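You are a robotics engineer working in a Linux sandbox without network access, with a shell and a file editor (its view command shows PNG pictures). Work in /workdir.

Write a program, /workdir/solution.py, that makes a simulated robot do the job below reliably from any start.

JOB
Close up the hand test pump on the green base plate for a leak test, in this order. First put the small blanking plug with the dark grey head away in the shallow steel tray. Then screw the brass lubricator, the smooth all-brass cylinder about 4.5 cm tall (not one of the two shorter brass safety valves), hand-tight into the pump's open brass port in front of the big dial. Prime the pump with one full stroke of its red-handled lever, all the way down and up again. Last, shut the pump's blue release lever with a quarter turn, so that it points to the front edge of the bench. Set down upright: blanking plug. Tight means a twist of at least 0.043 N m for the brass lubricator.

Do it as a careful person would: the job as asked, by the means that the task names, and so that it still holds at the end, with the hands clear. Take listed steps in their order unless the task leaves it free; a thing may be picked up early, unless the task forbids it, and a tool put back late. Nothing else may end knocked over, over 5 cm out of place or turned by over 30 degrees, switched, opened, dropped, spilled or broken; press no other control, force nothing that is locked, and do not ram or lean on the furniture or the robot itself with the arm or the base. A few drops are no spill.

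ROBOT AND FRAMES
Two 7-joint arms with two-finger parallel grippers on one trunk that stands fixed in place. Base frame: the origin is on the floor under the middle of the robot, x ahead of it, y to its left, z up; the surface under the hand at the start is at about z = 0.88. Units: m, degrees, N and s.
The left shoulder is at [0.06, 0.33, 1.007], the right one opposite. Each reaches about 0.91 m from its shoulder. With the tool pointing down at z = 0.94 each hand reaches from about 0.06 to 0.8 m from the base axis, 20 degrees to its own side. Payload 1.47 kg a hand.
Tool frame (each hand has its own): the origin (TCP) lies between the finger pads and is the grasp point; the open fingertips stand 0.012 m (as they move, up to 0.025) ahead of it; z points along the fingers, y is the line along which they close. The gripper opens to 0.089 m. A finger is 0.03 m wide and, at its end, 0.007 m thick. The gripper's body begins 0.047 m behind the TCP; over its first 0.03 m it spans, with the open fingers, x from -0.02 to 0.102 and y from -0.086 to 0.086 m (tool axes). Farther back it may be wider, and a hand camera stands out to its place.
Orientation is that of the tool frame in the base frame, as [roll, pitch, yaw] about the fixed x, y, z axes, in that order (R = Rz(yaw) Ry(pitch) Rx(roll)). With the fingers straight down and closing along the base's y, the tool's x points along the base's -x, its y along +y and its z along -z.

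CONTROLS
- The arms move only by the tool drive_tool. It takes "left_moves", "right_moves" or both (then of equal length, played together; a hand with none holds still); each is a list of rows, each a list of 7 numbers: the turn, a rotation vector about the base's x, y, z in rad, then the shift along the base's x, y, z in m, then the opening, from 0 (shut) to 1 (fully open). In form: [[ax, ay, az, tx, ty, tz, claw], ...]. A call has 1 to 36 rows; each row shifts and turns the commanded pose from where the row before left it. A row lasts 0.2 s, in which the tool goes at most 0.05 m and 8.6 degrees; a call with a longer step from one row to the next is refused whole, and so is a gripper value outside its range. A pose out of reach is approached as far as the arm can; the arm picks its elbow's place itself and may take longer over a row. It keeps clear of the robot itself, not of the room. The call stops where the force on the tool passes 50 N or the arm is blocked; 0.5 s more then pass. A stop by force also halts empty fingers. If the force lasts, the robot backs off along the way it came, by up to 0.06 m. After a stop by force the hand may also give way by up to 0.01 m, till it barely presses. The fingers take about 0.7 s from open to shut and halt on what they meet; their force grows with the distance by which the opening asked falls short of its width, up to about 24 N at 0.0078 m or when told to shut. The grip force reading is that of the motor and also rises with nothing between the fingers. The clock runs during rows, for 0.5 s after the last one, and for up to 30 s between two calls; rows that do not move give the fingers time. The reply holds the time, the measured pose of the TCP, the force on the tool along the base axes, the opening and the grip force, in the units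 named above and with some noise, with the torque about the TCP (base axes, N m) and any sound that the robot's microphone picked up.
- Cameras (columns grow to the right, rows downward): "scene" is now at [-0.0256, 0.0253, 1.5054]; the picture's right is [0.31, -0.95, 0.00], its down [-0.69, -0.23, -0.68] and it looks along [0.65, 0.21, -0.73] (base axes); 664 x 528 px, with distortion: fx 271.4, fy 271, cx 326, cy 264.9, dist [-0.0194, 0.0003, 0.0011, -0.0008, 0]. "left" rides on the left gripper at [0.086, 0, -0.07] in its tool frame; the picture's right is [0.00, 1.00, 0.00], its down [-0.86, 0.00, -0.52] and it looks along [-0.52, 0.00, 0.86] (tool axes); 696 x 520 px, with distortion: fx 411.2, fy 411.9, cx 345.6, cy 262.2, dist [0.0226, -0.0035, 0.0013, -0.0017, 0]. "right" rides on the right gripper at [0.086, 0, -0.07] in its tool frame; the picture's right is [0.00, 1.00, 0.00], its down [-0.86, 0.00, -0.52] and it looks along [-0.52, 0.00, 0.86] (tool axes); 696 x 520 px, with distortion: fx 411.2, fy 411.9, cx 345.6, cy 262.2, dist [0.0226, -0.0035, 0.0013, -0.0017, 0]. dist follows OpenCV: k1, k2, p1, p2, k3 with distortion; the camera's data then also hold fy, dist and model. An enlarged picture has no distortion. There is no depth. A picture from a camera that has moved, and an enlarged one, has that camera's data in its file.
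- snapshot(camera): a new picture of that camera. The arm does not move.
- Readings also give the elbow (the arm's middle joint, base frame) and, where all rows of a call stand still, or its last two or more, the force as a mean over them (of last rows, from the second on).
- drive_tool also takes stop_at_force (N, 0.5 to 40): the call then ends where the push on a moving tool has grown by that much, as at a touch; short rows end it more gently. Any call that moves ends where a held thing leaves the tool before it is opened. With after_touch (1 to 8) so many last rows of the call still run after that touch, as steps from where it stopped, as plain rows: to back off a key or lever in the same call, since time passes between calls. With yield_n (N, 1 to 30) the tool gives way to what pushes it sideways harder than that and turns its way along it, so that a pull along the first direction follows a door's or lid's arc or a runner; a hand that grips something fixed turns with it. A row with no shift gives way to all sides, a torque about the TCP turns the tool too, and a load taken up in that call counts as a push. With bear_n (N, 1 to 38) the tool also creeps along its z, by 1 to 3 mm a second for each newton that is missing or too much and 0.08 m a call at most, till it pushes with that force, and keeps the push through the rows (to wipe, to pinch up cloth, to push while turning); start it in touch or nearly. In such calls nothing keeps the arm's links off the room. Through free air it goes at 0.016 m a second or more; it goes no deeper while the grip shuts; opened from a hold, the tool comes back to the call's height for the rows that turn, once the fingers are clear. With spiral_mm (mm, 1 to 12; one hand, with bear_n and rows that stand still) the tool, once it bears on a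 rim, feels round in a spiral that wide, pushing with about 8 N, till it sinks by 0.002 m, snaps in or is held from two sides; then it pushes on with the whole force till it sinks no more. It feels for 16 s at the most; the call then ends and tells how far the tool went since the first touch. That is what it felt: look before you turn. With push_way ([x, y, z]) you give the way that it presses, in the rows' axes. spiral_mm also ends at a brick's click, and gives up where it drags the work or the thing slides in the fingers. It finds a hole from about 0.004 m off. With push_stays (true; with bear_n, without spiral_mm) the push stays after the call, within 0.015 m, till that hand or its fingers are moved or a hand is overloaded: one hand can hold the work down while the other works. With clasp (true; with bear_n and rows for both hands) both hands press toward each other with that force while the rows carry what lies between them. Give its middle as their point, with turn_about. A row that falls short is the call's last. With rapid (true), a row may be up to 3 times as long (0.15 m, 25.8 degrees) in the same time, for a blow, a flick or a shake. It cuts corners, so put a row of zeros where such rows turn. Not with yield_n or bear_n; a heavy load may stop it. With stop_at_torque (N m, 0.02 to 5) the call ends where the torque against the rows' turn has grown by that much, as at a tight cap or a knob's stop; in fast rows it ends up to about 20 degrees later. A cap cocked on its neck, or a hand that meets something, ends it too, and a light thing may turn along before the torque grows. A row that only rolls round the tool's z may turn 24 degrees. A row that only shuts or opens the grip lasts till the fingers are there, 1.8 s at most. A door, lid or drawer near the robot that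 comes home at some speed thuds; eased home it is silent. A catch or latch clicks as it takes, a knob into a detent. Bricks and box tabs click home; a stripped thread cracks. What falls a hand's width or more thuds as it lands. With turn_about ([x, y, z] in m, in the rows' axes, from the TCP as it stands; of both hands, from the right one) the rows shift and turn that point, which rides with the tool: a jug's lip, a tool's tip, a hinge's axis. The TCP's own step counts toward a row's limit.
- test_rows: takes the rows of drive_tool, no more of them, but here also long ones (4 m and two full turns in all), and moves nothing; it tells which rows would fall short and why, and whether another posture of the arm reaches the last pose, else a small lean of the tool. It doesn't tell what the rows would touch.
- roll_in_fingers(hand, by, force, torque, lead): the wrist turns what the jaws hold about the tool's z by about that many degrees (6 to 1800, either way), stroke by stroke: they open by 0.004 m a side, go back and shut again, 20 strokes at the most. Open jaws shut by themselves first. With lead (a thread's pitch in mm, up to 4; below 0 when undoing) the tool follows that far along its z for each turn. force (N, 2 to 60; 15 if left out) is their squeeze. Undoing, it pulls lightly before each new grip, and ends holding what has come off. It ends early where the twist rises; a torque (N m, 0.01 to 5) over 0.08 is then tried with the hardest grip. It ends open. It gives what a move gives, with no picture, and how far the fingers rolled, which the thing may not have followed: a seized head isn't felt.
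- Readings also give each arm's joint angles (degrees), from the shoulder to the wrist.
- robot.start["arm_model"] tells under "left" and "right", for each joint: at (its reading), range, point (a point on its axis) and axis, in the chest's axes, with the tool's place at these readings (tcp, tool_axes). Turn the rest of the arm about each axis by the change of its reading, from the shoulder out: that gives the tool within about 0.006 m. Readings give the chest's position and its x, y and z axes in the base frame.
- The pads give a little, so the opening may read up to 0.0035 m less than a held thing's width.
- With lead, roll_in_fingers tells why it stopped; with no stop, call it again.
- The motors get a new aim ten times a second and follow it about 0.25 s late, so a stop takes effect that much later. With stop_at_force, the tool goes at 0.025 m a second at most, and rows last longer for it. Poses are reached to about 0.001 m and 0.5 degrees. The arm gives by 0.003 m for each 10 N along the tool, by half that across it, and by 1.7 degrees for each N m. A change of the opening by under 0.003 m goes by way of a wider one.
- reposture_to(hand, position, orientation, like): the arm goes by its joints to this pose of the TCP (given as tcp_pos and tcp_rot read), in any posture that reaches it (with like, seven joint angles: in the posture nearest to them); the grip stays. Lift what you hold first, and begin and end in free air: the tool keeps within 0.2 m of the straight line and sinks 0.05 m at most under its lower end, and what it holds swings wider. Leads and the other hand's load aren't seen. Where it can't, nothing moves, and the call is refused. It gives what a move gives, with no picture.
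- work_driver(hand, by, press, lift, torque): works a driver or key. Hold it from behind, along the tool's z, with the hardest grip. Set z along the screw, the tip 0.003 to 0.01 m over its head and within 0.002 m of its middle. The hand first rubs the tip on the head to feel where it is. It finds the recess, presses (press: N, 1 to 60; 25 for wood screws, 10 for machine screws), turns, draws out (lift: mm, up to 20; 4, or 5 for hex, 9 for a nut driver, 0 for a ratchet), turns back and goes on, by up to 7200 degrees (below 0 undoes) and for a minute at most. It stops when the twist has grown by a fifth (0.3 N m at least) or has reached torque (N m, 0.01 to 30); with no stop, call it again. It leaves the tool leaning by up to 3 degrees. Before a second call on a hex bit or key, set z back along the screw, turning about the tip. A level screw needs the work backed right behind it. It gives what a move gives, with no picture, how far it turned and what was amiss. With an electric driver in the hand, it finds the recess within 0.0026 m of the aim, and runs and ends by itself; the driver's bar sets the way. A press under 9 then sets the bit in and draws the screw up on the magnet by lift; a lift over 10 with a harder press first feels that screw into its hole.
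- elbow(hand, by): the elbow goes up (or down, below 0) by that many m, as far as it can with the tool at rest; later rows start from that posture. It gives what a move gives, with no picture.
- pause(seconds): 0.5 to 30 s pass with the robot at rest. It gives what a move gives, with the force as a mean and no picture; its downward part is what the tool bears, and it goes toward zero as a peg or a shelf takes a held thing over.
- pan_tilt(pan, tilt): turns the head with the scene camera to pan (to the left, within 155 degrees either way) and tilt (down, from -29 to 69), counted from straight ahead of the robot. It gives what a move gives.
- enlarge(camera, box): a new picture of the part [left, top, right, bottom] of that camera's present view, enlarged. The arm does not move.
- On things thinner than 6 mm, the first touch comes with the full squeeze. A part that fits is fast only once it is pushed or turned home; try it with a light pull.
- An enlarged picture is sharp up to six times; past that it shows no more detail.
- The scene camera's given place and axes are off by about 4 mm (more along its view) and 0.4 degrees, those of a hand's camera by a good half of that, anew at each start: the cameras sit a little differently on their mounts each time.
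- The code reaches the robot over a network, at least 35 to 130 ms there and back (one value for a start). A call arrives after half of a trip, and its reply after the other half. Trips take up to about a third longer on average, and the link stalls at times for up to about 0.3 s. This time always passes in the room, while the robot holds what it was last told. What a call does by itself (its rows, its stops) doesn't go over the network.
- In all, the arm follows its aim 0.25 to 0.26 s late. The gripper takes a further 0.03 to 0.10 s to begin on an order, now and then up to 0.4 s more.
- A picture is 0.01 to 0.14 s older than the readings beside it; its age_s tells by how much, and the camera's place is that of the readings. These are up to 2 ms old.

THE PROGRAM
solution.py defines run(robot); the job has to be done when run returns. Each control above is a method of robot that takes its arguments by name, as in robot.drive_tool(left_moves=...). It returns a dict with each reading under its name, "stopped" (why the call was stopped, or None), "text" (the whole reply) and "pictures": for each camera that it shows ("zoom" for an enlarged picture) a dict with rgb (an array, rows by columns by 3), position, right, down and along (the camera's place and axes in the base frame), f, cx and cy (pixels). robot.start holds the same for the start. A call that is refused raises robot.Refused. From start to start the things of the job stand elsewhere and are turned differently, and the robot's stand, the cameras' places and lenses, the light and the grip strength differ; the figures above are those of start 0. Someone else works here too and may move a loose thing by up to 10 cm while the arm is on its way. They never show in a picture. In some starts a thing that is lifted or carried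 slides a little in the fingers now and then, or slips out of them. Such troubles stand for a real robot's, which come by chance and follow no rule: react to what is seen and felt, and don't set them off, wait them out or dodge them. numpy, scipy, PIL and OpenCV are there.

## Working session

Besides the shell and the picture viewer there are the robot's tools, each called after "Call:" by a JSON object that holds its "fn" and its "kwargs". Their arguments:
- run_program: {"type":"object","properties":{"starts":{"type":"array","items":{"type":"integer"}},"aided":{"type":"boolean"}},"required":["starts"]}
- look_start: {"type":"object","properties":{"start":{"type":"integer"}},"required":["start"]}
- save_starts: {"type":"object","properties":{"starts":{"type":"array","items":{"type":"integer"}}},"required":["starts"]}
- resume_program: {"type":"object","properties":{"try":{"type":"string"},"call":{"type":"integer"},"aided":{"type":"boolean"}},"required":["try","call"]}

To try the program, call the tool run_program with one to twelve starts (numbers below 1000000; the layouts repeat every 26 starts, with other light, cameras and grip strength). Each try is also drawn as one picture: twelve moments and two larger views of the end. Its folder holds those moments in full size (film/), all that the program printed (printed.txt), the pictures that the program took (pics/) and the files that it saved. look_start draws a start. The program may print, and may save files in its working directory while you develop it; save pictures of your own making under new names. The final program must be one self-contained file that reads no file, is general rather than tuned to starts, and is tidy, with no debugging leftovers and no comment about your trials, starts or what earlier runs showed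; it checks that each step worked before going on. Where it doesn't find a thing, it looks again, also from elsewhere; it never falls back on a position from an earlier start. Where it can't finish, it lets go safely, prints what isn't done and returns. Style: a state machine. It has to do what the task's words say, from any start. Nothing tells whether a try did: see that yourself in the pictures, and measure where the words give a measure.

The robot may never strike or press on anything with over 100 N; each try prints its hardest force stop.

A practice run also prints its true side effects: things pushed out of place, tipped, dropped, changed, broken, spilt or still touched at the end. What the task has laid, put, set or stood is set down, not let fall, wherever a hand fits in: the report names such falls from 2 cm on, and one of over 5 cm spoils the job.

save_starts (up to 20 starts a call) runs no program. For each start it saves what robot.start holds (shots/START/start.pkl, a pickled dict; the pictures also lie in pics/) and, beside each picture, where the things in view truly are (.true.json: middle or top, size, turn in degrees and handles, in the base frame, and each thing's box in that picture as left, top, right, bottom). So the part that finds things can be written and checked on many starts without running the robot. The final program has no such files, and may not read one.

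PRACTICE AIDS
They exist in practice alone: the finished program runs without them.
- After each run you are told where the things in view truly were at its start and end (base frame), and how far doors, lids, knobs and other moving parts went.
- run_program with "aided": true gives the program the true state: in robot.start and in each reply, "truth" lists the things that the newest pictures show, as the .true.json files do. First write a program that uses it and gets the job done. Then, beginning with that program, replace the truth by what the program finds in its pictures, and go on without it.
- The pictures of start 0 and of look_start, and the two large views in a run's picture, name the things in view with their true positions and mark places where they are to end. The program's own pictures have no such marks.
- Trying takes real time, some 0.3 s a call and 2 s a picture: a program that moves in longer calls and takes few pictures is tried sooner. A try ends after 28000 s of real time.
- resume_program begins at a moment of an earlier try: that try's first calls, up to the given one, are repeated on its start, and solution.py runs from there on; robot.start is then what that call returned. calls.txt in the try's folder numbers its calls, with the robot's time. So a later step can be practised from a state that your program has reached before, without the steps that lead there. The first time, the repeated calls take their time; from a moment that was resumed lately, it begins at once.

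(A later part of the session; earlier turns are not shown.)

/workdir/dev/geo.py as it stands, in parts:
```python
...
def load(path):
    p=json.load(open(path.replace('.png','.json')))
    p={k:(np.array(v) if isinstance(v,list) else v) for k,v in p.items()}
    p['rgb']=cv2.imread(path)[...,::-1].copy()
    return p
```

```bash
cd /workdir && cat src/c_shape.py src/d_flat.py
```

```text
# --------------------------------------------------------------------------- turned parts

@dataclass
class Pose:
    """Place of a turned part: the end of its stem, and its axis from there to its head."""
    foot: np.ndarray
    axis: np.ndarray
    score: float = 0.0

    def point(self, height):
        return self.foot + height * self.axis

    @property
    def tilt(self):
        return float(np.degrees(np.arccos(np.clip(self.axis[2], -1, 1))))


def across(axis, hint):
    """Two unit vectors square to the axis, the first as near to `hint` as can be."""
    x, y, z = axis
    first = unit(hint - (hint @ axis) * axis + 1e-9 * np.array([y, z, -x]))
    return first, np.array([[0, -z, y], [z, 0, -x], [-y, x, 0]]) @ first


class Shape:
    """A turned part, measured in mm from the end of its stem.

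    `profile` lists (height, radius); `rims` (height, radius) and `sides` (from, to,
    radius) are the lines that show as sharp edges; `steel` is where its grey head begins.
    """

    def __init__(self, name, profile, rims, sides=(), steel=None):
        self.name = name
        self.heights, self.radii = np.array(profile, float).T * MM
        self.rims, self.sides = np.array(rims, float) * MM, np.array(sides, float) * MM
        self.length, self.radius = self.heights[-1], self.radii.max()
        self.steel = np.inf if steel is None else steel * MM
        self.sketches = {}

    def frame(self, pose, eye):
        """The part's own axes, with x towards the eye, and the eye's place in them."""
        axes = np.array([*across(pose.axis, eye - pose.foot), pose.axis])
        return axes, axes @ (eye - pose.foot)

    def unhidden(self, points, eye):
        towards = (eye - points) / np.linalg.norm(eye - points, axis=1, keepdims=True)
        along = points[:, None] + towards[:, None] * np.arange(0.7, 50, 1.2)[:, None] * MM
        room = np.interp(along[..., 2], self.heights, self.radii, left=0, right=0)
        return (np.hypot(along[..., 0], along[..., 1]) > room - 0.15 * MM).all(1)

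    def outline(self, eye, spacing):
        """Points and tangents of the edges that the eye sees, all in the part's own frame."""
        points, tangents = [], []
        for height, radius in self.rims:
            ring = circle(radius, spacing)
            points.append(ring * radius + UP * height)
            tangents.append(np.cross(UP, ring))
        for low, high, radius in self.sides if eye[0] > 0.2 * abs(eye[2]) else ():
            heights = np.arange(low + spacing / 2, high, spacing * np.hypot(1, eye[2] / eye[0]))
            for side in (-1, 1):
                points.append(radius * heading(side * np.degrees(np.arccos(radius / eye[0]))) + UP * heights[:, None])
                tangents.append(np.tile(UP, (len(heights), 1)))
        points, tangents = np.concatenate(points), np.concatenate(tangents)
        seen = self.unhidden(points, eye)
        return points[seen], tangents[seen]

    def skin(self, eye):
        """Points of the faces that are turned to the eye, all in the part's own frame."""
        faces = []
        for height in np.arange(8 * MM, self.length - MM, 2.5 * MM):
            radius = np.interp(height, self.heights, self.radii)
            ring = circle(radius, 3 * MM)
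            faces.append((ring * radius + UP * height, ring))
        for end, way in ((0, -1), (-1, 1)):
            for radius in np.array([0.3, 0.75]) * self.radii[end]:
                ring = circle(radius, 2 * MM)
                faces.append((ring * radius + UP * self.heights[end], np.tile(way * UP, (len(ring), 1))))
        points, normals = (np.concatenate(part) for part in zip(*faces))
        keep = (normals @ unit(eye) > 0.4) & self.unhidden(points, eye)
        return points[keep], normals[keep]

    def sketch(self, pose, eye):
        """Outline points and tangents, and the upward skin points with True where they are steel."""
        axes, eye = self.frame(pose, eye)
        key = round(np.degrees(np.arctan2(eye[0], eye[2])) / 3), round(2 * np.log(np.hypot(eye[0], eye[2])))
        if key not in self.sketches:
            self.sketches[key] = (*self.outline(eye, 1.5 * MM), *self.skin(eye))
        points, tangents, skin, normals = self.sketches[key]
        skin = skin[normals @ axes[:, 2] > 0.6]
        return pose.foot + points @ axes, tangents @ axes, pose.foot + skin @ axes, skin[:, 2] > self.steel

    def lowest(self, pose):
        """Height of the part's lowest point."""
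        return float((pose.foot[2] + self.heights * pose.axis[2] - self.radii * np.hypot(*pose.axis[:2])).min())


def circle(radius, spacing):
    turn = np.linspace(0, 2 * np.pi, max(int(2 * np.pi * radius / spacing), 4), endpoint=False)
    return np.column_stack([np.cos(turn), np.sin(turn), np.zeros(len(turn))])


PLUG = Shape("blanking plug",
             profile=[(0, 6.5), (7, 6.5), (7.1, 10), (13, 10), (13.1, 7), (19, 7), (19.9, 11), (30, 11), (31, 10)],
             rims=[(0, 6.5), (7.3, 10), (13, 10), (19.9, 11), (30, 11), (31, 10)],
             sides=[(0, 7, 6.5), (13, 19, 7), (20, 30, 11)], steel=13)
LUBRICATOR = Shape("lubricator",
                   profile=[(0, 6.5), (7, 6.5), (7.1, 10), (12, 10), (15, 12), (39.2, 12), (40, 11.3),
                            (40.1, 8.1), (45, 8.1)],
                   rims=[(0, 6.5), (7.3, 10), (15, 12), (39.9, 11.45), (44.8, 8.4)],
                   sides=[(0, 7, 6.5), (15, 39.2, 12)])
PORT = Shape("port", profile=[(0, 11), (5.4, 11), (6, 10.4)], rims=[(5.4, 11), (6, 10.4), (6, 7)])


def edge_map(rgb, sigma, power):
    """Edges as complex numbers: twice their direction, and a size that levels off with contrast."""
    soft = blur(np.sqrt(rgb) * 16, sigma)
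    slope = (cv2.Sobel(soft, cv2.CV_32F, 1, 0) + 1j * cv2.Sobel(soft, cv2.CV_32F, 0, 1)) * (sigma / 40)
    return ((slope ** 2).sum(-1) / ((np.abs(slope) ** 2).sum(-1) + 1) ** power).astype(np.complex64)


def edge_pixels(view, points, tangents):
    """Pixels of edge points, and the factors that turn an edge along them into plus one."""
    where, ahead = view.pixels([points, points + 0.1 * MM * tangents])
    way = (ahead - where) @ [1, -1j]
    return where, -way ** 2 / (np.abs(way) ** 2 + 1e-12)


def edge_match(view, edges, points, tangents):
    where, factors = edge_pixels(view, points, tangents)
    return (factors * sample(edges, where)).real


def refine(view, shape, pose, slide_only=False):
    """Move a pose until the part's rims and sides lie on the edges in the picture."""
    size = view.pixel_size(pose.foot)
    middle = shape.length / 2
    for width in (0.7 * MM, 0.35 * MM, 0.2 * MM):
        edges = edge_map(view.rgb, max(width / size, 0.9), 0.75)
        points, tangents = shape.outline(shape.frame(pose, view.eye)[1], 0.8 * MM)
        start, centre = pose, pose.point(middle)
        sight = unit(centre - view.eye)
        shifts = np.eye(3)[:2] if slide_only else np.array([*across(sight, view.axes[0]), 5 * sight])
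        leans = np.array(across(start.axis, view.axes[0])) / (0.4 * shape.length)

        def moved(change):
            change = change * width
            axis = start.axis if slide_only else unit(start.axis + change[3:] @ leans)
            return Pose(centre + change[:len(shifts)] @ shifts - middle * axis, axis)

        def cost(change):
            trial = moved(change)
            axes = shape.frame(trial, view.eye)[0]
            return -edge_match(view, edges, trial.foot + points @ axes, tangents @ axes).mean()

        count = 2 if slide_only else 5
        simplex = np.vstack([np.zeros(count), 1.2 * np.eye(count)])
        pose = moved(minimize(cost, simplex[0], method="Nelder-Mead",
                              options=dict(initial_simplex=simplex, xatol=0.05, fatol=1e-4, maxfev=400)).x)
    points, tangents, skin, steel = shape.sketch(pose, view.eye)
    edges = edge_match(view, edge_map(view.rgb, max(0.3 * MM / size, 0.9), 1.0), points, tangents).mean()
    colours = np.where(steel, *(sample(likeness, view.pixels(skin)) for likeness in material_maps(view.rgb)))
    pose.score = float(likelihood(edges, colours.mean()))
    return pose


def material_maps(rgb):
    """How much each pixel looks like the plug's grey steel, and like brass."""
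    rgb = blur(rgb, 0.6)
    warm, green = warmth(rgb), (rgb[..., 1] - rgb[..., 0]) / (rgb[..., 0] + 20)
    steel = ramp(warm, -0.08, 0.0) * ramp(-warm, -0.26, -0.17) * ramp(-green, -0.15, -0.05)
    brass = ramp(warm, 0.04, 0.18) * ramp(green, -0.42, -0.32) * ramp(-green, -0.12, -0.03)
    return steel, brass


def likelihood(edges, colours):
    return edges * (0.25 + 0.75 * colours)


def blobs(view, size, wanted):
    """Places of small patches that are warmer or darker than what is round them."""
    found = []
    for cue in (warmth(view.rgb), -0.4 * np.log(view.rgb.mean(-1) + 20)):
        standout = blur(cue, 6 * MM / size) - blur(cue, 18 * MM / size)
        rows, cols = np.nonzero((standout == maximum_filter(standout, int(18 * MM / size))) & (standout > 0.025))
        if len(rows):
            pixels = np.column_stack([cols, rows])[np.argsort(-standout[rows, cols])]
            places = view.on_level(pixels, BENCH_Z + 0.018)
            found += [place for place in places[wanted(places)][:35]
                      if all(apart(place, other) > 8 * MM for other in found)]
    return found


def spot(view, shape, wanted):
    """Rough poses, best first, where the part may stand, stand on its head or lie.

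    `wanted` tells for an array of places which of them are worth a look.
    """
    ground = view.on_level(np.array(view.rgb.shape[1::-1]) / 2, BENCH_Z)[0]
    view = view.shrunk(0.8 * MM / view.pixel_size(ground))
    size = view.pixel_size(ground)
    edges, steel_like, brass_like = edge_map(view.rgb, 1.1, 1.0), *material_maps(view.rgb)
    width = view.rgb.shape[1]

    def best_near(place, axis, reach, stride):
        middle = view.on_level(view.pixels(place), BENCH_Z + (shape.length / 2 if axis[2] else shape.radius))[0]
        points, tangents, skin, steel = shape.sketch(Pose(middle - axis * shape.length / 2, axis), view.eye)
        where, factors = edge_pixels(view, points, tangents)
        steps = np.arange(-reach, reach + 1, stride)
        shifts = (steps + width * steps[:, None]).reshape(-1, 1)
        rim, face = ((np.round(pixels) @ [1, width]).astype(int) + shifts for pixels in (where, view.pixels(skin)))
        colours = np.where(steel, steel_like.take(face, mode="clip"), brass_like.take(face, mode="clip"))
        scores = likelihood((edges.take(rim, mode="clip") @ factors.astype(np.complex64)).real / len(where),
                            colours.sum(1) / max(len(skin), 1))
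        row, col = divmod(scores.argmax(), len(steps))
        middle = view.on_level(view.pixels(middle) + steps[[col, row]], middle[2])[0]
        return Pose(middle - axis * shape.length / 2, axis, float(scores.max()))

    def distinct(poses):
        kept = []
        for pose in sorted(poses, key=lambda p: -p.score)[:80]:
            if all(apart(pose.foot, other.foot) > 0.012 or pose.axis @ other.axis < 0.8 for other in kept):
                kept.append(pose)
        return kept

    rough = distinct(best_near(place, axis, int(15 * MM / size), 2) for place in blobs(view, size, wanted)
                     for axis in [UP, -UP] + [heading(angle) for angle in range(0, 360, 24)])
    return distinct(best_near(pose.point(shape.length / 2), axis, 3, 1) for pose in rough[:16]
                    for axis in ([pose.axis] if pose.axis[2] else
                                 [heading(bearing(pose.axis) + turn) for turn in (-12, -6, 0, 6, 12)]))


# --------------------------------------------------------------------------- tray and pump

@dataclass
class Frame:
    """A place on the bench and the turn of the thing that is there."""
    origin: np.ndarray
    yaw: float
    score: float = 0.0

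    def place(self, ahead, left, z):
        return at_height(self.origin + ahead * heading(self.yaw) + left * heading(self.yaw + 90), z)

    def local(self, points):
        offset = np.asarray(points) - self.origin
        return np.stack([offset @ heading(self.yaw), offset @ heading(self.yaw + 90)], -1)


def grey_like(rgb):
    warm, tint = warmth(rgb), (rgb[..., 1] - (rgb[..., 0] + rgb[..., 2]) / 2) / (rgb[..., 1] + 20)
    return ramp(-np.abs(warm), -0.16, -0.07) * ramp(-np.abs(tint), -0.14, -0.07) * ramp(rgb[..., 1], 35, 55)


def green_like(rgb):
    return ramp((rgb[..., 1] - rgb[..., [0, 2]].max(-1)) / (rgb[..., 1] + 20), 0.01, 0.07)


def red_like(rgb):
    return ramp((rgb[..., 0] - rgb[..., 1:].max(-1)) / (rgb[..., 0] + 20), 0.3, 0.45) * ramp(
        rgb[..., 2] / (rgb[..., 1] + 5), 0.65, 0.8)


def blue_like(rgb):
    return ramp((rgb[..., 2] - rgb[..., 1]) / (rgb[..., 2] + 20), 0.3, 0.38)


def find_rectangle(view, around, half, size, likeness):
    """The best level rectangle of this size and colour within `half` of a place, at its height."""
    step = size[0] / 55
    image, seen, places = view.top_view(around, half + size[0] / 2, step)
    edges, colour = edge_map(image, 1.0, 1.0) * seen, (likeness(image) * seen).astype(np.float32)
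    along = np.linspace(-0.44, 0.44, 30)
    border = np.concatenate([np.column_stack([along, 0 * along + side])[:, ::order]
                             for order in (1, -1) for side in (-0.5, 0.5)]) * size / step
    inner = np.stack(np.meshgrid(along[::3], along[::3]), -1).reshape(-1, 2) * size / step
    squareness = np.repeat([1, -1], 2 * len(along))

    def turned(points, yaw):
        return (points @ [1, 1j] * np.exp(1j * np.radians(yaw)))[:, None].view(float)[:, ::-1]

    def score(col, row, yaw, read):
        rim = read(edges, turned(border, yaw) + np.stack([col, row], -1)[..., None, :])
        face = read(colour, turned(inner, yaw) + np.stack([col, row], -1)[..., None, :])
        return (rim * squareness * np.exp(2j * np.radians(yaw))).real.mean(-1) * face.mean(-1)

    def nearest(layer, pixels):
        cols, rows = np.moveaxis(np.round(pixels).astype(int).clip(0, len(layer) - 1), -1, 0)
        return layer[rows, cols]

    standout = np.subtract(*(cv2.blur(colour, (int(span / step),) * 2) for span in (size[1], 2 * size[0])))[::2, ::2]
    rows, cols = 2 * np.array(np.unravel_index(np.argsort(-standout, axis=None)[:1200], standout.shape))
    scores = np.array([score(cols, rows, yaw, nearest) for yaw in range(0, 180, 5)])
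    turn, cell = np.unravel_index(scores.argmax(), scores.shape)
    first = np.array([cols[cell], rows[cell], 5.0 * turn])
    best = minimize(lambda x: -score(*x, sample), first, method="Nelder-Mead",
                    options=dict(initial_simplex=np.vstack([first, first + np.eye(3) * [1, 1, 2]]), xatol=0.05))
    col, row, yaw = best.x
    return Frame(places[0, 0] + step * np.array([row, col, 0]), yaw, -best.fun)


TRAY_SIZE, TRAY_RIM_Z, TRAY_FLOOR_Z = np.array([0.147, 0.097]), BENCH_Z + 0.022, BENCH_Z + 0.003
PLATE_SIZE, PLATE_Z = np.array([0.29, 0.23]), BENCH_Z + 0.008


def find_tray(view, around, half):
    return find_rectangle(view, at_height(around, TRAY_RIM_Z), half, TRAY_SIZE, grey_like)


def find_plate(view, around, half):
    plate = find_rectangle(view, at_height(around, PLATE_Z), half, PLATE_SIZE, green_like)
    return Frame(plate.origin, plate.yaw % 180 - 90, plate.score)
```

```bash
cd /workdir && cat dev/ds.py dev/p8.py; cat dev/t_fit.py
```

```text
import json,glob,numpy as np,cv2,sys,os
def loadpic(path):
    p=json.load(open(path.replace('.png','.json'))); p['rgb']=cv2.imread(path)[...,::-1].copy(); return p
def dataset(run):
    L=[l for l in json.load(open(run+'/log.json')) if 'tag' in l]
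    F=sorted(glob.glob(run+'/pics/*.png'))[3:]
    assert len(L)==len(F),(len(L),len(F))
    for l,f in zip(L,F): l['file']=f
    return L
def lib():
    import types
    src=''.join(open(f).read() for f in sorted(glob.glob('/workdir/src/*.py')))
    open('/workdir/dev/_lib.py','w').write(src)
    sys.path.insert(0,'/workdir/dev')
    import _lib; return _lib
def draw(S,view,shape,pose,scale=1,col=(0,255,0),im=None):
    if im is None: im=cv2.resize(np.ascontiguousarray(view.rgb[...,::-1]).astype(np.uint8),None,fx=scale,fy=scale,interpolation=cv2.INTER_CUBIC)
    pts,t=shape.outline(shape.frame(pose,view.eye)[1],0.0012); ax=shape.frame(pose,view.eye)[0]
    for u,v in (view.pixels(pose.foot+pts@ax)+.5)*scale-.5: cv2.circle(im,(int(u*16),int(v*16)),14,col,-1,cv2.LINE_AA,4)
    return im
def crop(im,uv,h):
    im=cv2.copyMakeBorder(im,h,h,h,h,0); u,v=int(uv[0]),int(uv[1]); return im[v:v+2*h,u:u+2*h]
def sheet(ims,cols,out,size=None):
    if size: ims=[cv2.resize(i,size,interpolation=cv2.INTER_AREA) for i in ims]
    while len(ims)%cols: ims.append(np.zeros_like(ims[0]))
    cv2.imwrite(out,np.vstack([np.hstack(ims[i:i+cols]) for i in range(0,len(ims),cols)]))
def mount_of(S,run):
    f=run+'/mount.npy'
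    if not os.path.exists(f):
        L=dataset(run); sv=[loadpic(l['file']) for l in L if l['tag'] in('survey','survey2','tray') or l['tag'].startswith('hover ')]
        np.save(f,S.fit_mount([sv[3]]+sv[:3]+sv[4:]))
    return np.load(f)
import numpy as np, cv2, time, json
from scipy.spatial.transform import Rotation as Rot
def down(yaw=0.0,pitch=0.0):
    return Rot.from_euler('ZYX',[yaw,pitch,0],degrees=True)*Rot.from_euler('xyz',[180,0,180],degrees=True)
SH=np.array([0.06,0.33])
def az(p): return np.degrees(np.arctan2(p[1]-SH[1],p[0]-SH[0]))
def run(robot):
    S={'o':robot.start,'g':1.0,'n':0}; state={}; log=[]
    def call(name,**k):
        o=getattr(robot,name)(**k); S['n']+=1
        if 'left_tcp_pos' in o: S['o']=o
        for t in o.get('truth',[]): state[t['name']+('_top' if 'top' in t else '')]=t
        return o
    for t in robot.start['truth']: state[t['name']+('_top' if 'top' in t else '')]=t
    pos=lambda: np.array(S['o']['left_tcp_pos'])
    rot=lambda: Rot.from_euler('xyz',S['o']['left_tcp_rot'],degrees=True)
    def T(n): return np.array(state[n]['centre'])
    def go(p,yaw,pitch=0,step=0.04,fine=False):
        p=np.array(p,float); p0=pos(); R0=rot(); x=R0.apply([0,1,0]); y0=np.degrees(np.arctan2(-x[0],x[1])); t0=np.degrees(np.arcsin(R0.apply([1,0,0])[2]))
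        g=S['o']['left_joint angles'][6]+180+az(p0); y0+=360*round((g-y0)/360)
        a0,a1=az(p0),az(p); r0=np.linalg.norm(p0[:2]-SH); r1=np.linalg.norm(p[:2]-SH)
        n=int(np.ceil(max(1,np.hypot(np.hypot(r1-r0,max(r0,r1)*np.radians(a1-a0)),p[2]-p0[2])/step,np.hypot(yaw-y0,pitch-t0)/7.5)))
        rows=[]; pp,RR=p0,R0
        for i in range(1,n+1):
            f=i/n; a=np.radians(a0+(a1-a0)*f); r=r0+(r1-r0)*f
            q=np.array([SH[0]+r*np.cos(a),SH[1]+r*np.sin(a),p0[2]+(p[2]-p0[2])*f]); R=down(y0+(yaw-y0)*f,t0+(pitch-t0)*f)
            rows.append([*map(float,(R*RR.inv()).as_rotvec()),*map(float,q-pp),S['g']]); pp,RR=q,R
        for i in range(0,n,36):
            o=call('drive_tool',left_moves=rows[i:i+36])
            if o['stopped']: break
        e=[np.round((pos()-p)*1000,1).tolist()]
        if fine:
            for i in range(3):
                d=p-pos(); w=(down(yaw,pitch)*rot().inv()).as_rotvec()
                call('drive_tool',left_moves=[[*map(float,w),*map(float,d),S['g']]])
                e.append(np.round((pos()-p)*1000,1).tolist()+[round(float(np.degrees((down(yaw,pitch)*rot().inv()).magnitude())),2)])
        log.append(dict(go=p.tolist(),yaw=yaw,err=e,J=S['o']['left_joint angles'],stop=o['stopped']))
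    def keep(o,tag,cam):
        p=o['pictures'][cam]
        log.append(dict(tag=tag,call=S['n'],cam=cam,tcp=S['o']['left_tcp_pos'],rot=S['o']['left_tcp_rot'],gap=S['o']['left_finger_gap'],truth=json.loads(json.dumps(state))))
        return p
    def snap(tag,cam='left'): return keep(call('snapshot',camera=cam),tag,cam)
    def zoom(tag,P,half,cam='left'):
        if cam=='left':
            R=rot(); c=pos()+R.apply([0.086,0,-0.07]); d=np.array(P)-c
            z=d@R.apply([-0.5166,0,0.8563]); u=346+411*(d@R.apply([0,1,0]))/z; v=262+411*(d@R.apply([-0.8563,0,-0.5166]))/z; w=half*411/z; W,H=696,520
        u=np.clip(u,w,W-w); v=np.clip(v,w*.75,H-w*.75)
        return keep(call('enlarge',camera=cam,box=[int(u-w),int(v-w*.75),int(u+w),int(v+w*.75)]),tag,'zoom')
    call('drive_tool',right_moves=[[0,0,0,*map(float,(np.array([0.3,-0.33,1.25])-robot.start['right_tcp_pos'])/8),1.0]]*8)
    go([0.27,0.42,1.22],45,10); snap('survey')
    call('pan_tilt',pan=12,tilt=55); snap('scene','scene')
    keep(call('enlarge',camera='scene',box=[200,130,460,336]),'scenezoom','zoom')
    go([0.27,0.15,1.22],0,10); snap('survey')
    go([0.52,0.15,1.2],0,0); snap('survey')
    go([0.45,0.25,1.15],90,0); snap('survey')
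    po=T('test port')
    go([po[0]-0.02,po[1],1.08],0); zoom('port',po+[0,0,.01],0.04)
    go([po[0],po[1],1.09],90); zoom('port',po+[0,0,.01],0.04)
    tr=T('steel parts tray'); p=np.array([min(tr[0],0.68),tr[1],1.08]); go(p,max(az(p)+20,0)); snap('tray')
    for name,dz in (('blanking plug',0.04),('brass lubricator',0.043)):
        S['g']=0.5
        for i in range(4):
            c=T(name); yaw=max(az(c)+20,0)
            go([c[0],c[1],0.99],yaw,fine=(i==0)); call('pause',seconds=1.5)
            if np.linalg.norm(T(name)-c)>0.002: continue
            snap('hover '+name); zoom('hoverzoom '+name,c,0.05)
            go([c[0],c[1],0.88+dz],yaw,0,0.015)
            if np.linalg.norm(T(name)-c)>0.002:
                go([*pos()[:2],0.99],yaw); continue
            zoom('around '+name,c,0.04)
            call('drive_tool',left_moves=[[0]*6+[g] for g in (0.33,0.3,0.26,0.2,0,0)]); S['g']=0
            go([c[0],c[1],0.965],yaw,0,0.015); zoom('held '+name,c+[0,0,0.045],0.04)
            go([c[0],c[1],0.95],yaw,22,0.015)
            S['g']=0.5; call('drive_tool',left_moves=[[0]*6+[0.5]]*2)
            go([c[0],c[1],0.99],yaw); call('pause',seconds=2)
            c=T(name); yaw=max(az(c)+20,0); go([c[0],c[1],0.99],yaw); zoom('fallen '+name,T(name),0.05)
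            go([c[0],c[1],1.05],yaw)
            break
    S['g']=1.0
    go([0.3,0.3,1.2],20,10); snap('survey2')
    json.dump(log,open('log.json','w'))
from ds import *
import time
S=lib(); np.set_printoptions(precision=2,suppress=True); ims=[]
for run in sorted(glob.glob('/workdir/runs/010_*')):
    L=dataset(run); m=mount_of(S,run); print(run,m[:3]*1000,np.degrees(m[3:]))
    for l in L:
        k=l['tag'].split(' ',1)
        if k[0]=='port':
            c=np.array(l['truth']['test port']['centre']); sh=S.PORT; foot=S.at_height(c,0.902)
        elif k[0] in('hoverzoom','around','held'):
            t=l['truth'][k[1]]; sh=S.PLUG if 'plug' in k[1] else S.LUBRICATOR; foot=np.array(t['centre'])-[0,0,sh.length/2-0.0005]
        else: continue
        v=S.View(loadpic(l['file']),m); t0=time.time()
        p=S.refine(v,sh,S.Pose(foot,S.UP),slide_only=k[0]=='port')
        print('%-28s'%l['tag'],(p.foot-foot)*1000,np.degrees(p.axis[:2]),'%.2f'%p.score,'%.1fs'%(time.time()-t0))
        if k[0]!='hoverzoom' and run[-1]=='0': ims.append(crop(draw(S,v,sh,p),v.pixels(p.point(sh.length/2)),230))
sheet(ims,3,'/workdir/view/m1.png')
```

```bash
cd /workdir && (cd dev && timeout 400 python3 -u t_fit.py) ; cat dev/p7.py | head -120
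```

```text
/workdir/runs/010_start0 [-3.12  1.34  0.33] [ 0.1  -0.35 -0.17]
port                         [-0.05 -0.4   0.  ] [0. 0.] 0.83 0.4s
port                         [-0.36 -0.72  0.  ] [0. 0.] 0.83 0.4s
hoverzoom blanking plug      [ 0.69 -0.13 -1.11] [-0.54 -0.1 ] 0.81 0.5s
around blanking plug         [ 0.13 -0.38 -0.47] [-0.09 -0.12] 0.82 0.5s
held blanking plug           [ 0.1  -0.81 -1.43] [-0.37  0.54] 0.82 0.5s
hoverzoom brass lubricator   [ 0.24 -0.22 -0.6 ] [-0.34 -0.21] 0.78 0.5s
around brass lubricator      [ 0.29 -0.7  -0.6 ] [0.07 0.07] 0.69 0.3s
held brass lubricator        [ 0.28 -0.52 -1.9 ] [ 0.27 -0.35] 0.64 0.3s
/workdir/runs/010_start3 [ 0.01 -0.13 -1.63] [ 0.01 -0.15 -0.05]
port                         [-0.62  0.12  0.  ] [0. 0.] 0.86 0.3s
port                         [-0.33 -0.14  0.  ] [0. 0.] 0.83 0.2s
hoverzoom blanking plug      [ 0.2   0.62 -0.39] [ 0.13 -0.62] 0.86 0.4s
around blanking plug         [-0.19  0.44 -0.4 ] [ 0.53 -0.42] 0.77 0.3s
held blanking plug           [-0.15  0.41 -0.41] [ 0.4  -0.49] 0.69 0.3s
hoverzoom brass lubricator   [ 2.4  -0.79 -1.03] [-2.74  0.91] 0.62 0.5s
around brass lubricator      [ 0.34 -0.07 -0.19] [ 0.01 -0.11] 0.65 0.4s
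held brass lubricator        [ 0.88 -0.31 -0.81] [0.1  0.86] 0.64 0.4s
/workdir/runs/010_start6 [ 1.39  0.39 -3.01] [ 0.05 -0.02 -0.05]
port                         [-0.61  0.71  0.  ] [0. 0.] 0.82 0.3s
port                         [-0.64 -0.14  0.  ] [0. 0.] 0.83 0.3s
hoverzoom blanking plug      [ 0.15  0.61 -0.73] [-0.58 -0.01] 0.79 0.5s
around blanking plug         [-0.41  0.52 -0.29] [-0.2  -0.03] 0.85 0.4s
held blanking plug           [-0.44  0.79 -1.02] [-0.68 -0.07] 0.82 0.3s
hoverzoom brass lubricator   [-0.04  0.78 -0.38] [-0.41 -0.05] 0.74 0.3s
around brass lubricator      [-0.18  1.   -0.36] [ 0.06 -0.26] 0.61 0.3s
held brass lubricator        [  8.07  10.81 -29.15] [ 14.25 -10.33] 0.01 0.3s
SH=np.array([0.06,0.33])
def az(p): return np.degrees(np.arctan2(p[1]-SH[1],p[0]-SH[0]))
def run(robot):
    b=B(robot); h='left'
    state={}
    def T(name,key='centre'):
        for t in b.last['truth']:
            if t['name']==name and key in t: state[name]=t
        return np.array(state[name][key])
    prev={}
    def watch(tag):
        s=''
        for n,k in (('blanking plug','centre'),('brass lubricator','centre'),('steel parts tray','top')):
            c=T(n,k); s+=' %s %s t%s'%(n[-4:],c.tolist(),state[n].get('tilt',''))
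        o=b.last
        print('%-8s t%.1f'%(tag,o['t']),o['left_tcp_pos'],'gap',o['left_finger_gap'],o['left_finger_force'],'J',np.round(o['left_joint angles']).astype(int).tolist(),'el%.2f'%o['left_elbow'][2],s,o['stopped'] or '',o.get('heard',''),o.get('left hand out of reach, approached as far as the arm can',''))
    def path(p,yaw,pitch,step=0.035):
        p0=b.pos(h); R0=b.rot(h); x=R0.apply([0,1,0]); y0=np.degrees(np.arctan2(-x[0],x[1])); t0=np.degrees(np.arcsin(R0.apply([1,0,0])[2]))
        a0,a1=az(p0),az(p); r0=np.linalg.norm(p0[:2]-SH); r1=np.linalg.norm(p[:2]-SH)
        n=int(np.ceil(max(1,np.hypot(np.hypot(r1-r0,max(r0,r1)*np.radians(a1-a0)),p[2]-p0[2])/step,np.hypot(yaw-y0,pitch-t0)/7)))
        rows=[]; pp,RR=p0,R0
        for i in range(1,n+1):
            f=i/n; a=np.radians(a0+(a1-a0)*f); r=r0+(r1-r0)*f
            q=np.array([SH[0]+r*np.cos(a),SH[1]+r*np.sin(a),p0[2]+(p[2]-p0[2])*f]); R=down(y0+(yaw-y0)*f,t0+(pitch-t0)*f)
            rows.append([*map(float,(R*RR.inv()).as_rotvec()),*map(float,q-pp),b.grip[h]]); pp,RR=q,R
        for i in range(0,n,36):
            o=b.call('drive_tool',left_moves=rows[i:i+36])
            if o['stopped']: break
    b.call('drive_tool',right_moves=b.rows('right',[0.3,-0.33,1.25]))
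    watch('start')
    def pick(name,dz,pitch):
        for i in range(3):
            c=T(name); yaw=max(az(c)+20,0); b.grip[h]=0.5
            path(np.array([c[0],c[1],1.08]),yaw,pitch); watch('above')
            if np.linalg.norm(T(name)-c)>0.002: continue
            path(np.array([c[0],c[1],0.97]),yaw,pitch); watch('hover')
            if np.linalg.norm(T(name)-c)>0.002: continue
            path(np.array([c[0],c[1],0.88+dz]),yaw,pitch,0.015); watch('around')
            if np.linalg.norm(T(name)-c)>0.002:
                path(np.array([c[0],c[1],1.0]),yaw,pitch); continue
            b.call('drive_tool',left_moves=[[0]*6+[g] for g in (0.33,0.3,0.26,0.2,0,0)]); b.grip[h]=0; watch('shut')
            path(np.array([c[0],c[1],0.97]),yaw,pitch,0.015); watch('lifted')
            return
    tr=T('steel parts tray','top'); pitch=-12 if np.linalg.norm(tr[:2]-SH)>0.6 else 0
    pick('blanking plug',0.04,pitch)
    for i in range(2):
        tr=T('steel parts tray','top')
        path(np.array([tr[0],tr[1],0.97]),max(az(tr)+20,0),pitch); watch('overtray')
        if np.linalg.norm(T('steel parts tray','top')-tr)<0.002: break
    b.call('drive_tool',left_moves=b.rows(h,[tr[0],tr[1],0.931],step=0.015)); watch('low')
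    b.call('drive_tool',left_moves=[[0,0,0,0,0,-0.001,0]]*14,stop_at_force=2.5); watch('touch')
    b.call('drive_tool',left_moves=[[0]*6+[g] for g in (0.2,0.26,0.3,0.36,0.45)]); b.grip[h]=0.45; watch('open')
    b.call('drive_tool',left_moves=b.rows(h,b.pos(h)+[0,0,0.06],step=0.015)); watch('up')
    pick('brass lubricator',0.043,0)
    po=T('test port')
    b.call('drive_tool',left_moves=b.rows(h,[po[0],po[1],0.975],down(0),step=0.03)); watch('overport')
    b.call('pause',seconds=3); watch('wait')
    b.call('drive_tool',left_moves=b.rows(h,[po[0],po[1],0.954],step=0.01)); watch('low')
    b.call('drive_tool',left_moves=[[0,0,0,0,0,-0.001,0]]*12,stop_at_force=3); watch('touch')
    if b.pos(h)[2]>0.948:
        o=b.call('drive_tool',left_moves=[[0]*7]*3,bear_n=5,spiral_mm=6); watch('spiral')
    b.call('drive_tool',left_moves=[[0]*6+[0.45]]); b.grip[h]=0.45
    b.call('drive_tool',left_moves=b.rows(h,b.pos(h)+[0,0,0.05],step=0.015)); watch('up')
```

View /workdir/start0/pics/000_scene.png

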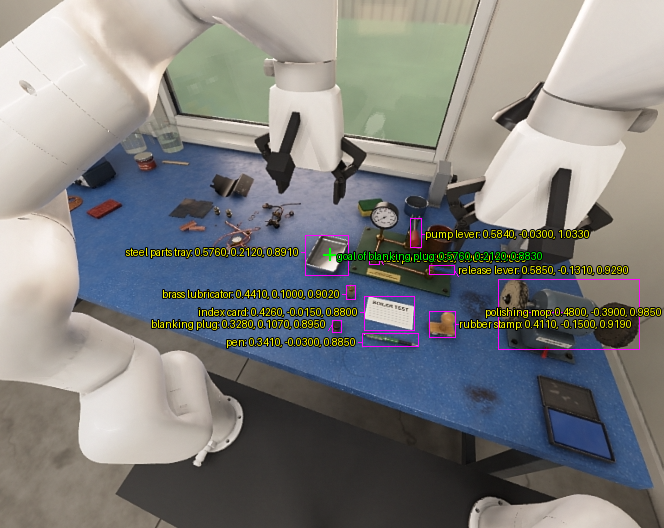

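```bash
cd /workdir && python3 - <<'E'
import json,glob,numpy as np
for s in range(26):
    T={}
    for f in glob.glob(f'shots/{s}/pics/*.true.json'):
        d=json.load(open(f))
        for t in (d if isinstance(d,list) else d.get('things',d)):
            T[t['name']]=t
    if s==0: print(sorted(T)); print(T['steel parts tray'])
    g=lambda n:(np.round(T[n].get('centre',T[n].get('top'))[:2],3).tolist() if n in T else None)
    print(s,'port',g('test port'),'tray',g('steel parts tray'),round(T['steel parts tray'].get('yaw',T['steel parts tray'].get('turn',0))) if 'steel parts tray' in T else None,'plug',g('blanking plug'),'lub',g('brass lubricator'),'card',g('index card'),'stamp',g('rubber stamp'))
E
```

```text
['blanking plug', 'brass lubricator', 'index card', 'pen', 'polishing mop', 'pump lever', 'release lever', 'rubber stamp', 'steel parts tray', 'test port']
{'name': 'steel parts tray', 'centre': [0.576, 0.212, 0.891], 'size': [0.15, 0.1, 0.022], 'yaw': -1.0, 'tilt': 0, 'foot_top_z': [0.88, 0.902], 'box': [337, 234, 421, 337]}
0 port [0.595, 0.065] tray [0.576, 0.212] -1 plug [0.328, 0.107] lub [0.441, 0.1] card [0.426, -0.015] stamp [0.411, -0.15]
1 port [0.595, 0.015] tray [0.758, 0.233] 12 plug [0.449, 0.241] lub [0.495, 0.05] card [0.48, -0.065] stamp [0.465, -0.2]
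2 port [0.595, 0.015] tray [0.584, 0.233] 44 plug [0.242, 0.4] lub [0.4, 0.139] card [0.385, 0.024] stamp [0.37, -0.111]
3 port [0.545, 0.015] tray [0.48, 0.174] -124 plug [0.182, 0.433] lub [0.35, 0.167] card [0.335, 0.052] stamp [0.32, -0.083]
4 port [0.595, 0.015] tray [0.672, 0.248] -21 plug [0.371, 0.318] lub [0.486, 0.05] card [0.471, -0.065] stamp [0.456, -0.2]
5 port [0.595, 0.065] tray [0.699, 0.253] -118 plug [0.407, 0.501] lub [0.4, 0.228] card [0.385, 0.113] stamp [0.37, -0.022]
6 port [0.545, 0.015] tray [0.272, 0.251] 70 plug [0.394, 0.108] lub [0.35, 0.096] card [0.335, -0.019] stamp [0.32, -0.154]
7 port [0.595, -0.035] tray [0.606, 0.111] -82 plug [0.244, 0.133] lub [0.448, 0.0] card [0.433, -0.115] stamp [0.418, -0.25]
8 port [0.595, -0.035] tray [0.491, 0.156] -60 plug [0.316, 0.197] lub [0.482, 0.0] card None stamp None
9 port [0.595, 0.015] tray [0.72, 0.201] 39 plug [0.302, 0.267] lub [0.461, 0.05] card [0.446, -0.065] stamp [0.431, -0.2]
10 port [0.545, 0.015] tray [0.548, 0.147] 81 plug [0.16, 0.085] lub [0.279, 0.05] card [0.264, -0.065] stamp [0.249, -0.2]
11 port [0.545, 0.015] tray [0.7, 0.191] 0 plug [0.258, 0.16] lub [0.422, 0.05] card [0.407, -0.065] stamp [0.392, -0.2]
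12 port [0.595, 0.015] tray [0.313, 0.277] 12 plug [0.216, 0.389] lub [0.4, 0.144] card [0.385, 0.029] stamp [0.37, -0.106]
13 port [0.595, 0.015] tray [0.502, 0.231] 54 plug [0.326, 0.244] lub [0.488, 0.05] card [0.473, -0.065] stamp [0.458, -0.2]
14 port [0.595, 0.015] tray [0.611, 0.245] 34 plug [0.317, 0.28] lub [0.486, 0.05] card [0.471, -0.065] stamp [0.456, -0.2]
15 port [0.545, -0.035] tray [0.561, 0.179] 113 plug [0.269, 0.33] lub [0.396, 0.0] card [0.381, -0.115] stamp [0.366, -0.25]
16 port [0.545, 0.015] tray [0.608, 0.172] 17 plug [0.352, 0.542] lub [0.35, 0.185] card [0.335, 0.07] stamp [0.32, -0.065]
17 port [0.595, 0.015] tray [0.743, 0.169] 4 plug [0.372, 0.525] lub [0.4, 0.149] card [0.385, 0.034] stamp [0.37, -0.101]
18 port [0.595, 0.065] tray [0.527, 0.263] -113 plug [0.221, 0.29] lub [0.4, 0.146] card [0.385, 0.031] stamp [0.37, -0.104]
19 port [0.595, -0.035] tray [0.643, 0.14] -37 plug [0.265, 0.168] lub [0.463, 0.0] card [0.448, -0.115] stamp [0.433, -0.25]
20 port [0.545, 0.015] tray [0.566, 0.257] -35 plug [0.266, 0.467] lub [0.35, 0.097] card [0.335, -0.018] stamp [0.32, -0.153]
21 port [0.545, 0.015] tray [0.643, 0.187] 117 plug [0.314, 0.368] lub [0.386, 0.05] card [0.371, -0.065] stamp [0.356, -0.2]
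22 port [0.595, -0.035] tray [0.562, 0.126] 78 plug [0.393, 0.134] lub [0.443, 0.0] card None stamp [0.413, -0.25]
23 port [0.595, -0.035] tray [0.654, 0.191] -101 plug [0.35, 0.265] lub [0.4, 0.137] card [0.385, 0.022] stamp [0.37, -0.113]
24 port [0.595, 0.015] tray [0.614, 0.218] -7 plug [0.212, 0.431] lub [0.4, 0.201] card [0.385, 0.086] stamp [0.37, -0.049]
25 port [0.595, 0.015] tray [0.502, 0.211] -98 plug [0.374, 0.446] lub [0.4, 0.182] card [0.385, 0.067] stamp [0.37, -0.068]
```

```bash
cd /workdir && cat dev/p5.py | head -70; cat dev/p6.py | head -70; ls runs/007_start0/pics runs/008_start0/pics | head -40
```

```text
def lev(o):
    return [(t['name'][:4],t['now']) for t in o['truth'] if 'lever' in t['name']]
def run(robot):
    b=B(robot); h='right'
    def rep(tag,o): print(tag,o[h+'_tcp_pos'],o[h+'_tcp_rot'],'F',o[h+'_wrist_force'],o.get(h+'_mean force'),'T',o[h+'_torque'],o[h+'_finger_gap'],o[h+'_finger_force'],lev(o),(o['stopped'] or '')[:80],[l for l in o['text'].split('\n') if not l.startswith(('left','right','t:','chest','head','stopped'))])
    b.go('left',[0.3,0.33,1.2],down(30))
    piv=np.array([0.729,-0.03,0.98])
    def at(a,r=0.18): return piv+r*np.array([-np.cos(np.radians(20-a)),0,np.sin(np.radians(20-a))])
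    b.go(h,at(0)+[-0.02,0,0.11],down(0,0),g=0.6)
    b.call('snapshot',camera=h)
    b.go(h,at(0)+[0,0,0.06],down(0,5))
    b.go(h,at(0)+[0,0,0.008],down(0,5),step=0.02)
    rep('shut',b.call('drive_tool',right_moves=[[0]*7])); b.grip[h]=0
    b.call('snapshot',camera=h)
    def arc(deg,n,**k):
        return b.call('drive_tool',right_moves=[[0,-np.radians(deg)/n,0,0,0,0,0]]*n+[[0]*7]*(0 if k else 3),turn_about=list(map(float,piv-b.pos(h))),**k)
    for i in range(7): rep('down',arc(4,2))
    rep('end',arc(5,10,stop_at_force=8))
    b.call('snapshot',camera=h)
    for i in range(7): rep('up',arc(-4,2))
    rep('end',arc(-5,10,stop_at_force=8))
    rep('open',b.call('drive_tool',right_moves=[[0]*6+[0.6]])); b.grip[h]=0.6
    b.go(h,at(0)+[0,0,0.07],down(0,0))
    v=np.array([0.585,-0.105,0.946])
    b.go(h,v+[0.0,-0.06,0.15],down(0,0))
    b.go(h,v+[0.0,-0.045,0.08],down(0,0))
    b.call('snapshot',camera=h)
    b.go(h,v+[0.03,-0.045,0.05],g=0.0)
    b.go(h,v+[0.03,-0.045,0.0],step=0.02)
    # closed fingertips: 0.030 along x, 0.014 along y
    def tip(a):
        d=np.array([-np.sin(np.radians(a)),-np.cos(np.radians(a)),0]); n=np.array([np.cos(np.radians(a)),-np.sin(np.radians(a)),0])
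        return v+0.042*d+n*0.0065+[0.015*np.cos(np.radians(a))**0.5 if a<90 else 0,-0.007*min(1,a/10),0]
    for a in range(0,91,10):
        o=b.call('drive_tool',right_moves=b.rows(h,tip(a),down(0),step=0.004)+[[0]*7]*2); rep('push %d'%a,o)
    o=b.call('drive_tool',right_moves=[[0,0,0,0,0.001,0,0]]*8,stop_at_force=6); rep('end',o)
    b.go(h,b.pos(h)+[0,-0.008,0])
    b.go(h,b.pos(h)+[0,0,0.06])
    b.go(h,g=0.8)
    b.call('snapshot',camera=h)
def run(robot):
    b=B(robot); b.grip['left']=0
    h='left'
    def d(rows,**k): return b.call('drive_tool',left_moves=rows,**k)
    def lub(o): return [(t['centre'],t['tilt']) for t in o['truth'] if t['name']=='brass lubricator']
    d([[0,0,0,0,0,0.01,0]])
    for s in (0.00005,0.0002,0.0005,0.001,0.003):
        E=[]
        for i in range(6):
            p=b.pos(h); v=np.array([0,s*(-1)**i,0]); d([[0,0,0,*v,0]]); E.append(np.round((b.pos(h)-p-v)*1000,1).tolist())
        print('step',s,E)
    for off in ([0.0008,0],[0,0.0012],[-0.0016,0],[0,-0.0022],[0.003,0]):
        tgt=np.array([0.595+off[0],0.065+off[1],0.954])
        for i in range(4):
            e=tgt-b.pos(h)
            if np.linalg.norm(e[:2])<0.0002: break
            d([[0,0,0,*e,0]])
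        p=b.pos(h)
        o=d([[0,0,0,0,0,-0.001,0]]*11,stop_at_force=3)
        print('off',off,i,p,'->',b.pos(h),o['left_wrist_force'],lub(o))
        if b.pos(h)[2]>0.948:
            o=d([[0]*7]*3,bear_n=5,spiral_mm=4); print('  spiral',o['t'],b.pos(h),o['left_tcp_rot'],o['left_wrist_force'],lub(o),o['stopped'][:90],o['the left tool went since the first touch'])
        d([[0,0,0,0,0,0.005,0]]*2)
        b.go(h,tgt,down(0))
runs/007_start0/pics:
000_left.json
000_left.png
000_right.json
000_right.png
000_scene.json
000_scene.png
003_right.json
003_right.png
008_right.json
008_right.png
019_right.json
019_right.png
035_right.json
035_right.png
056_right.json
056_right.pngls: cannot access 'runs/008_start0/pics': No such file or directory
```

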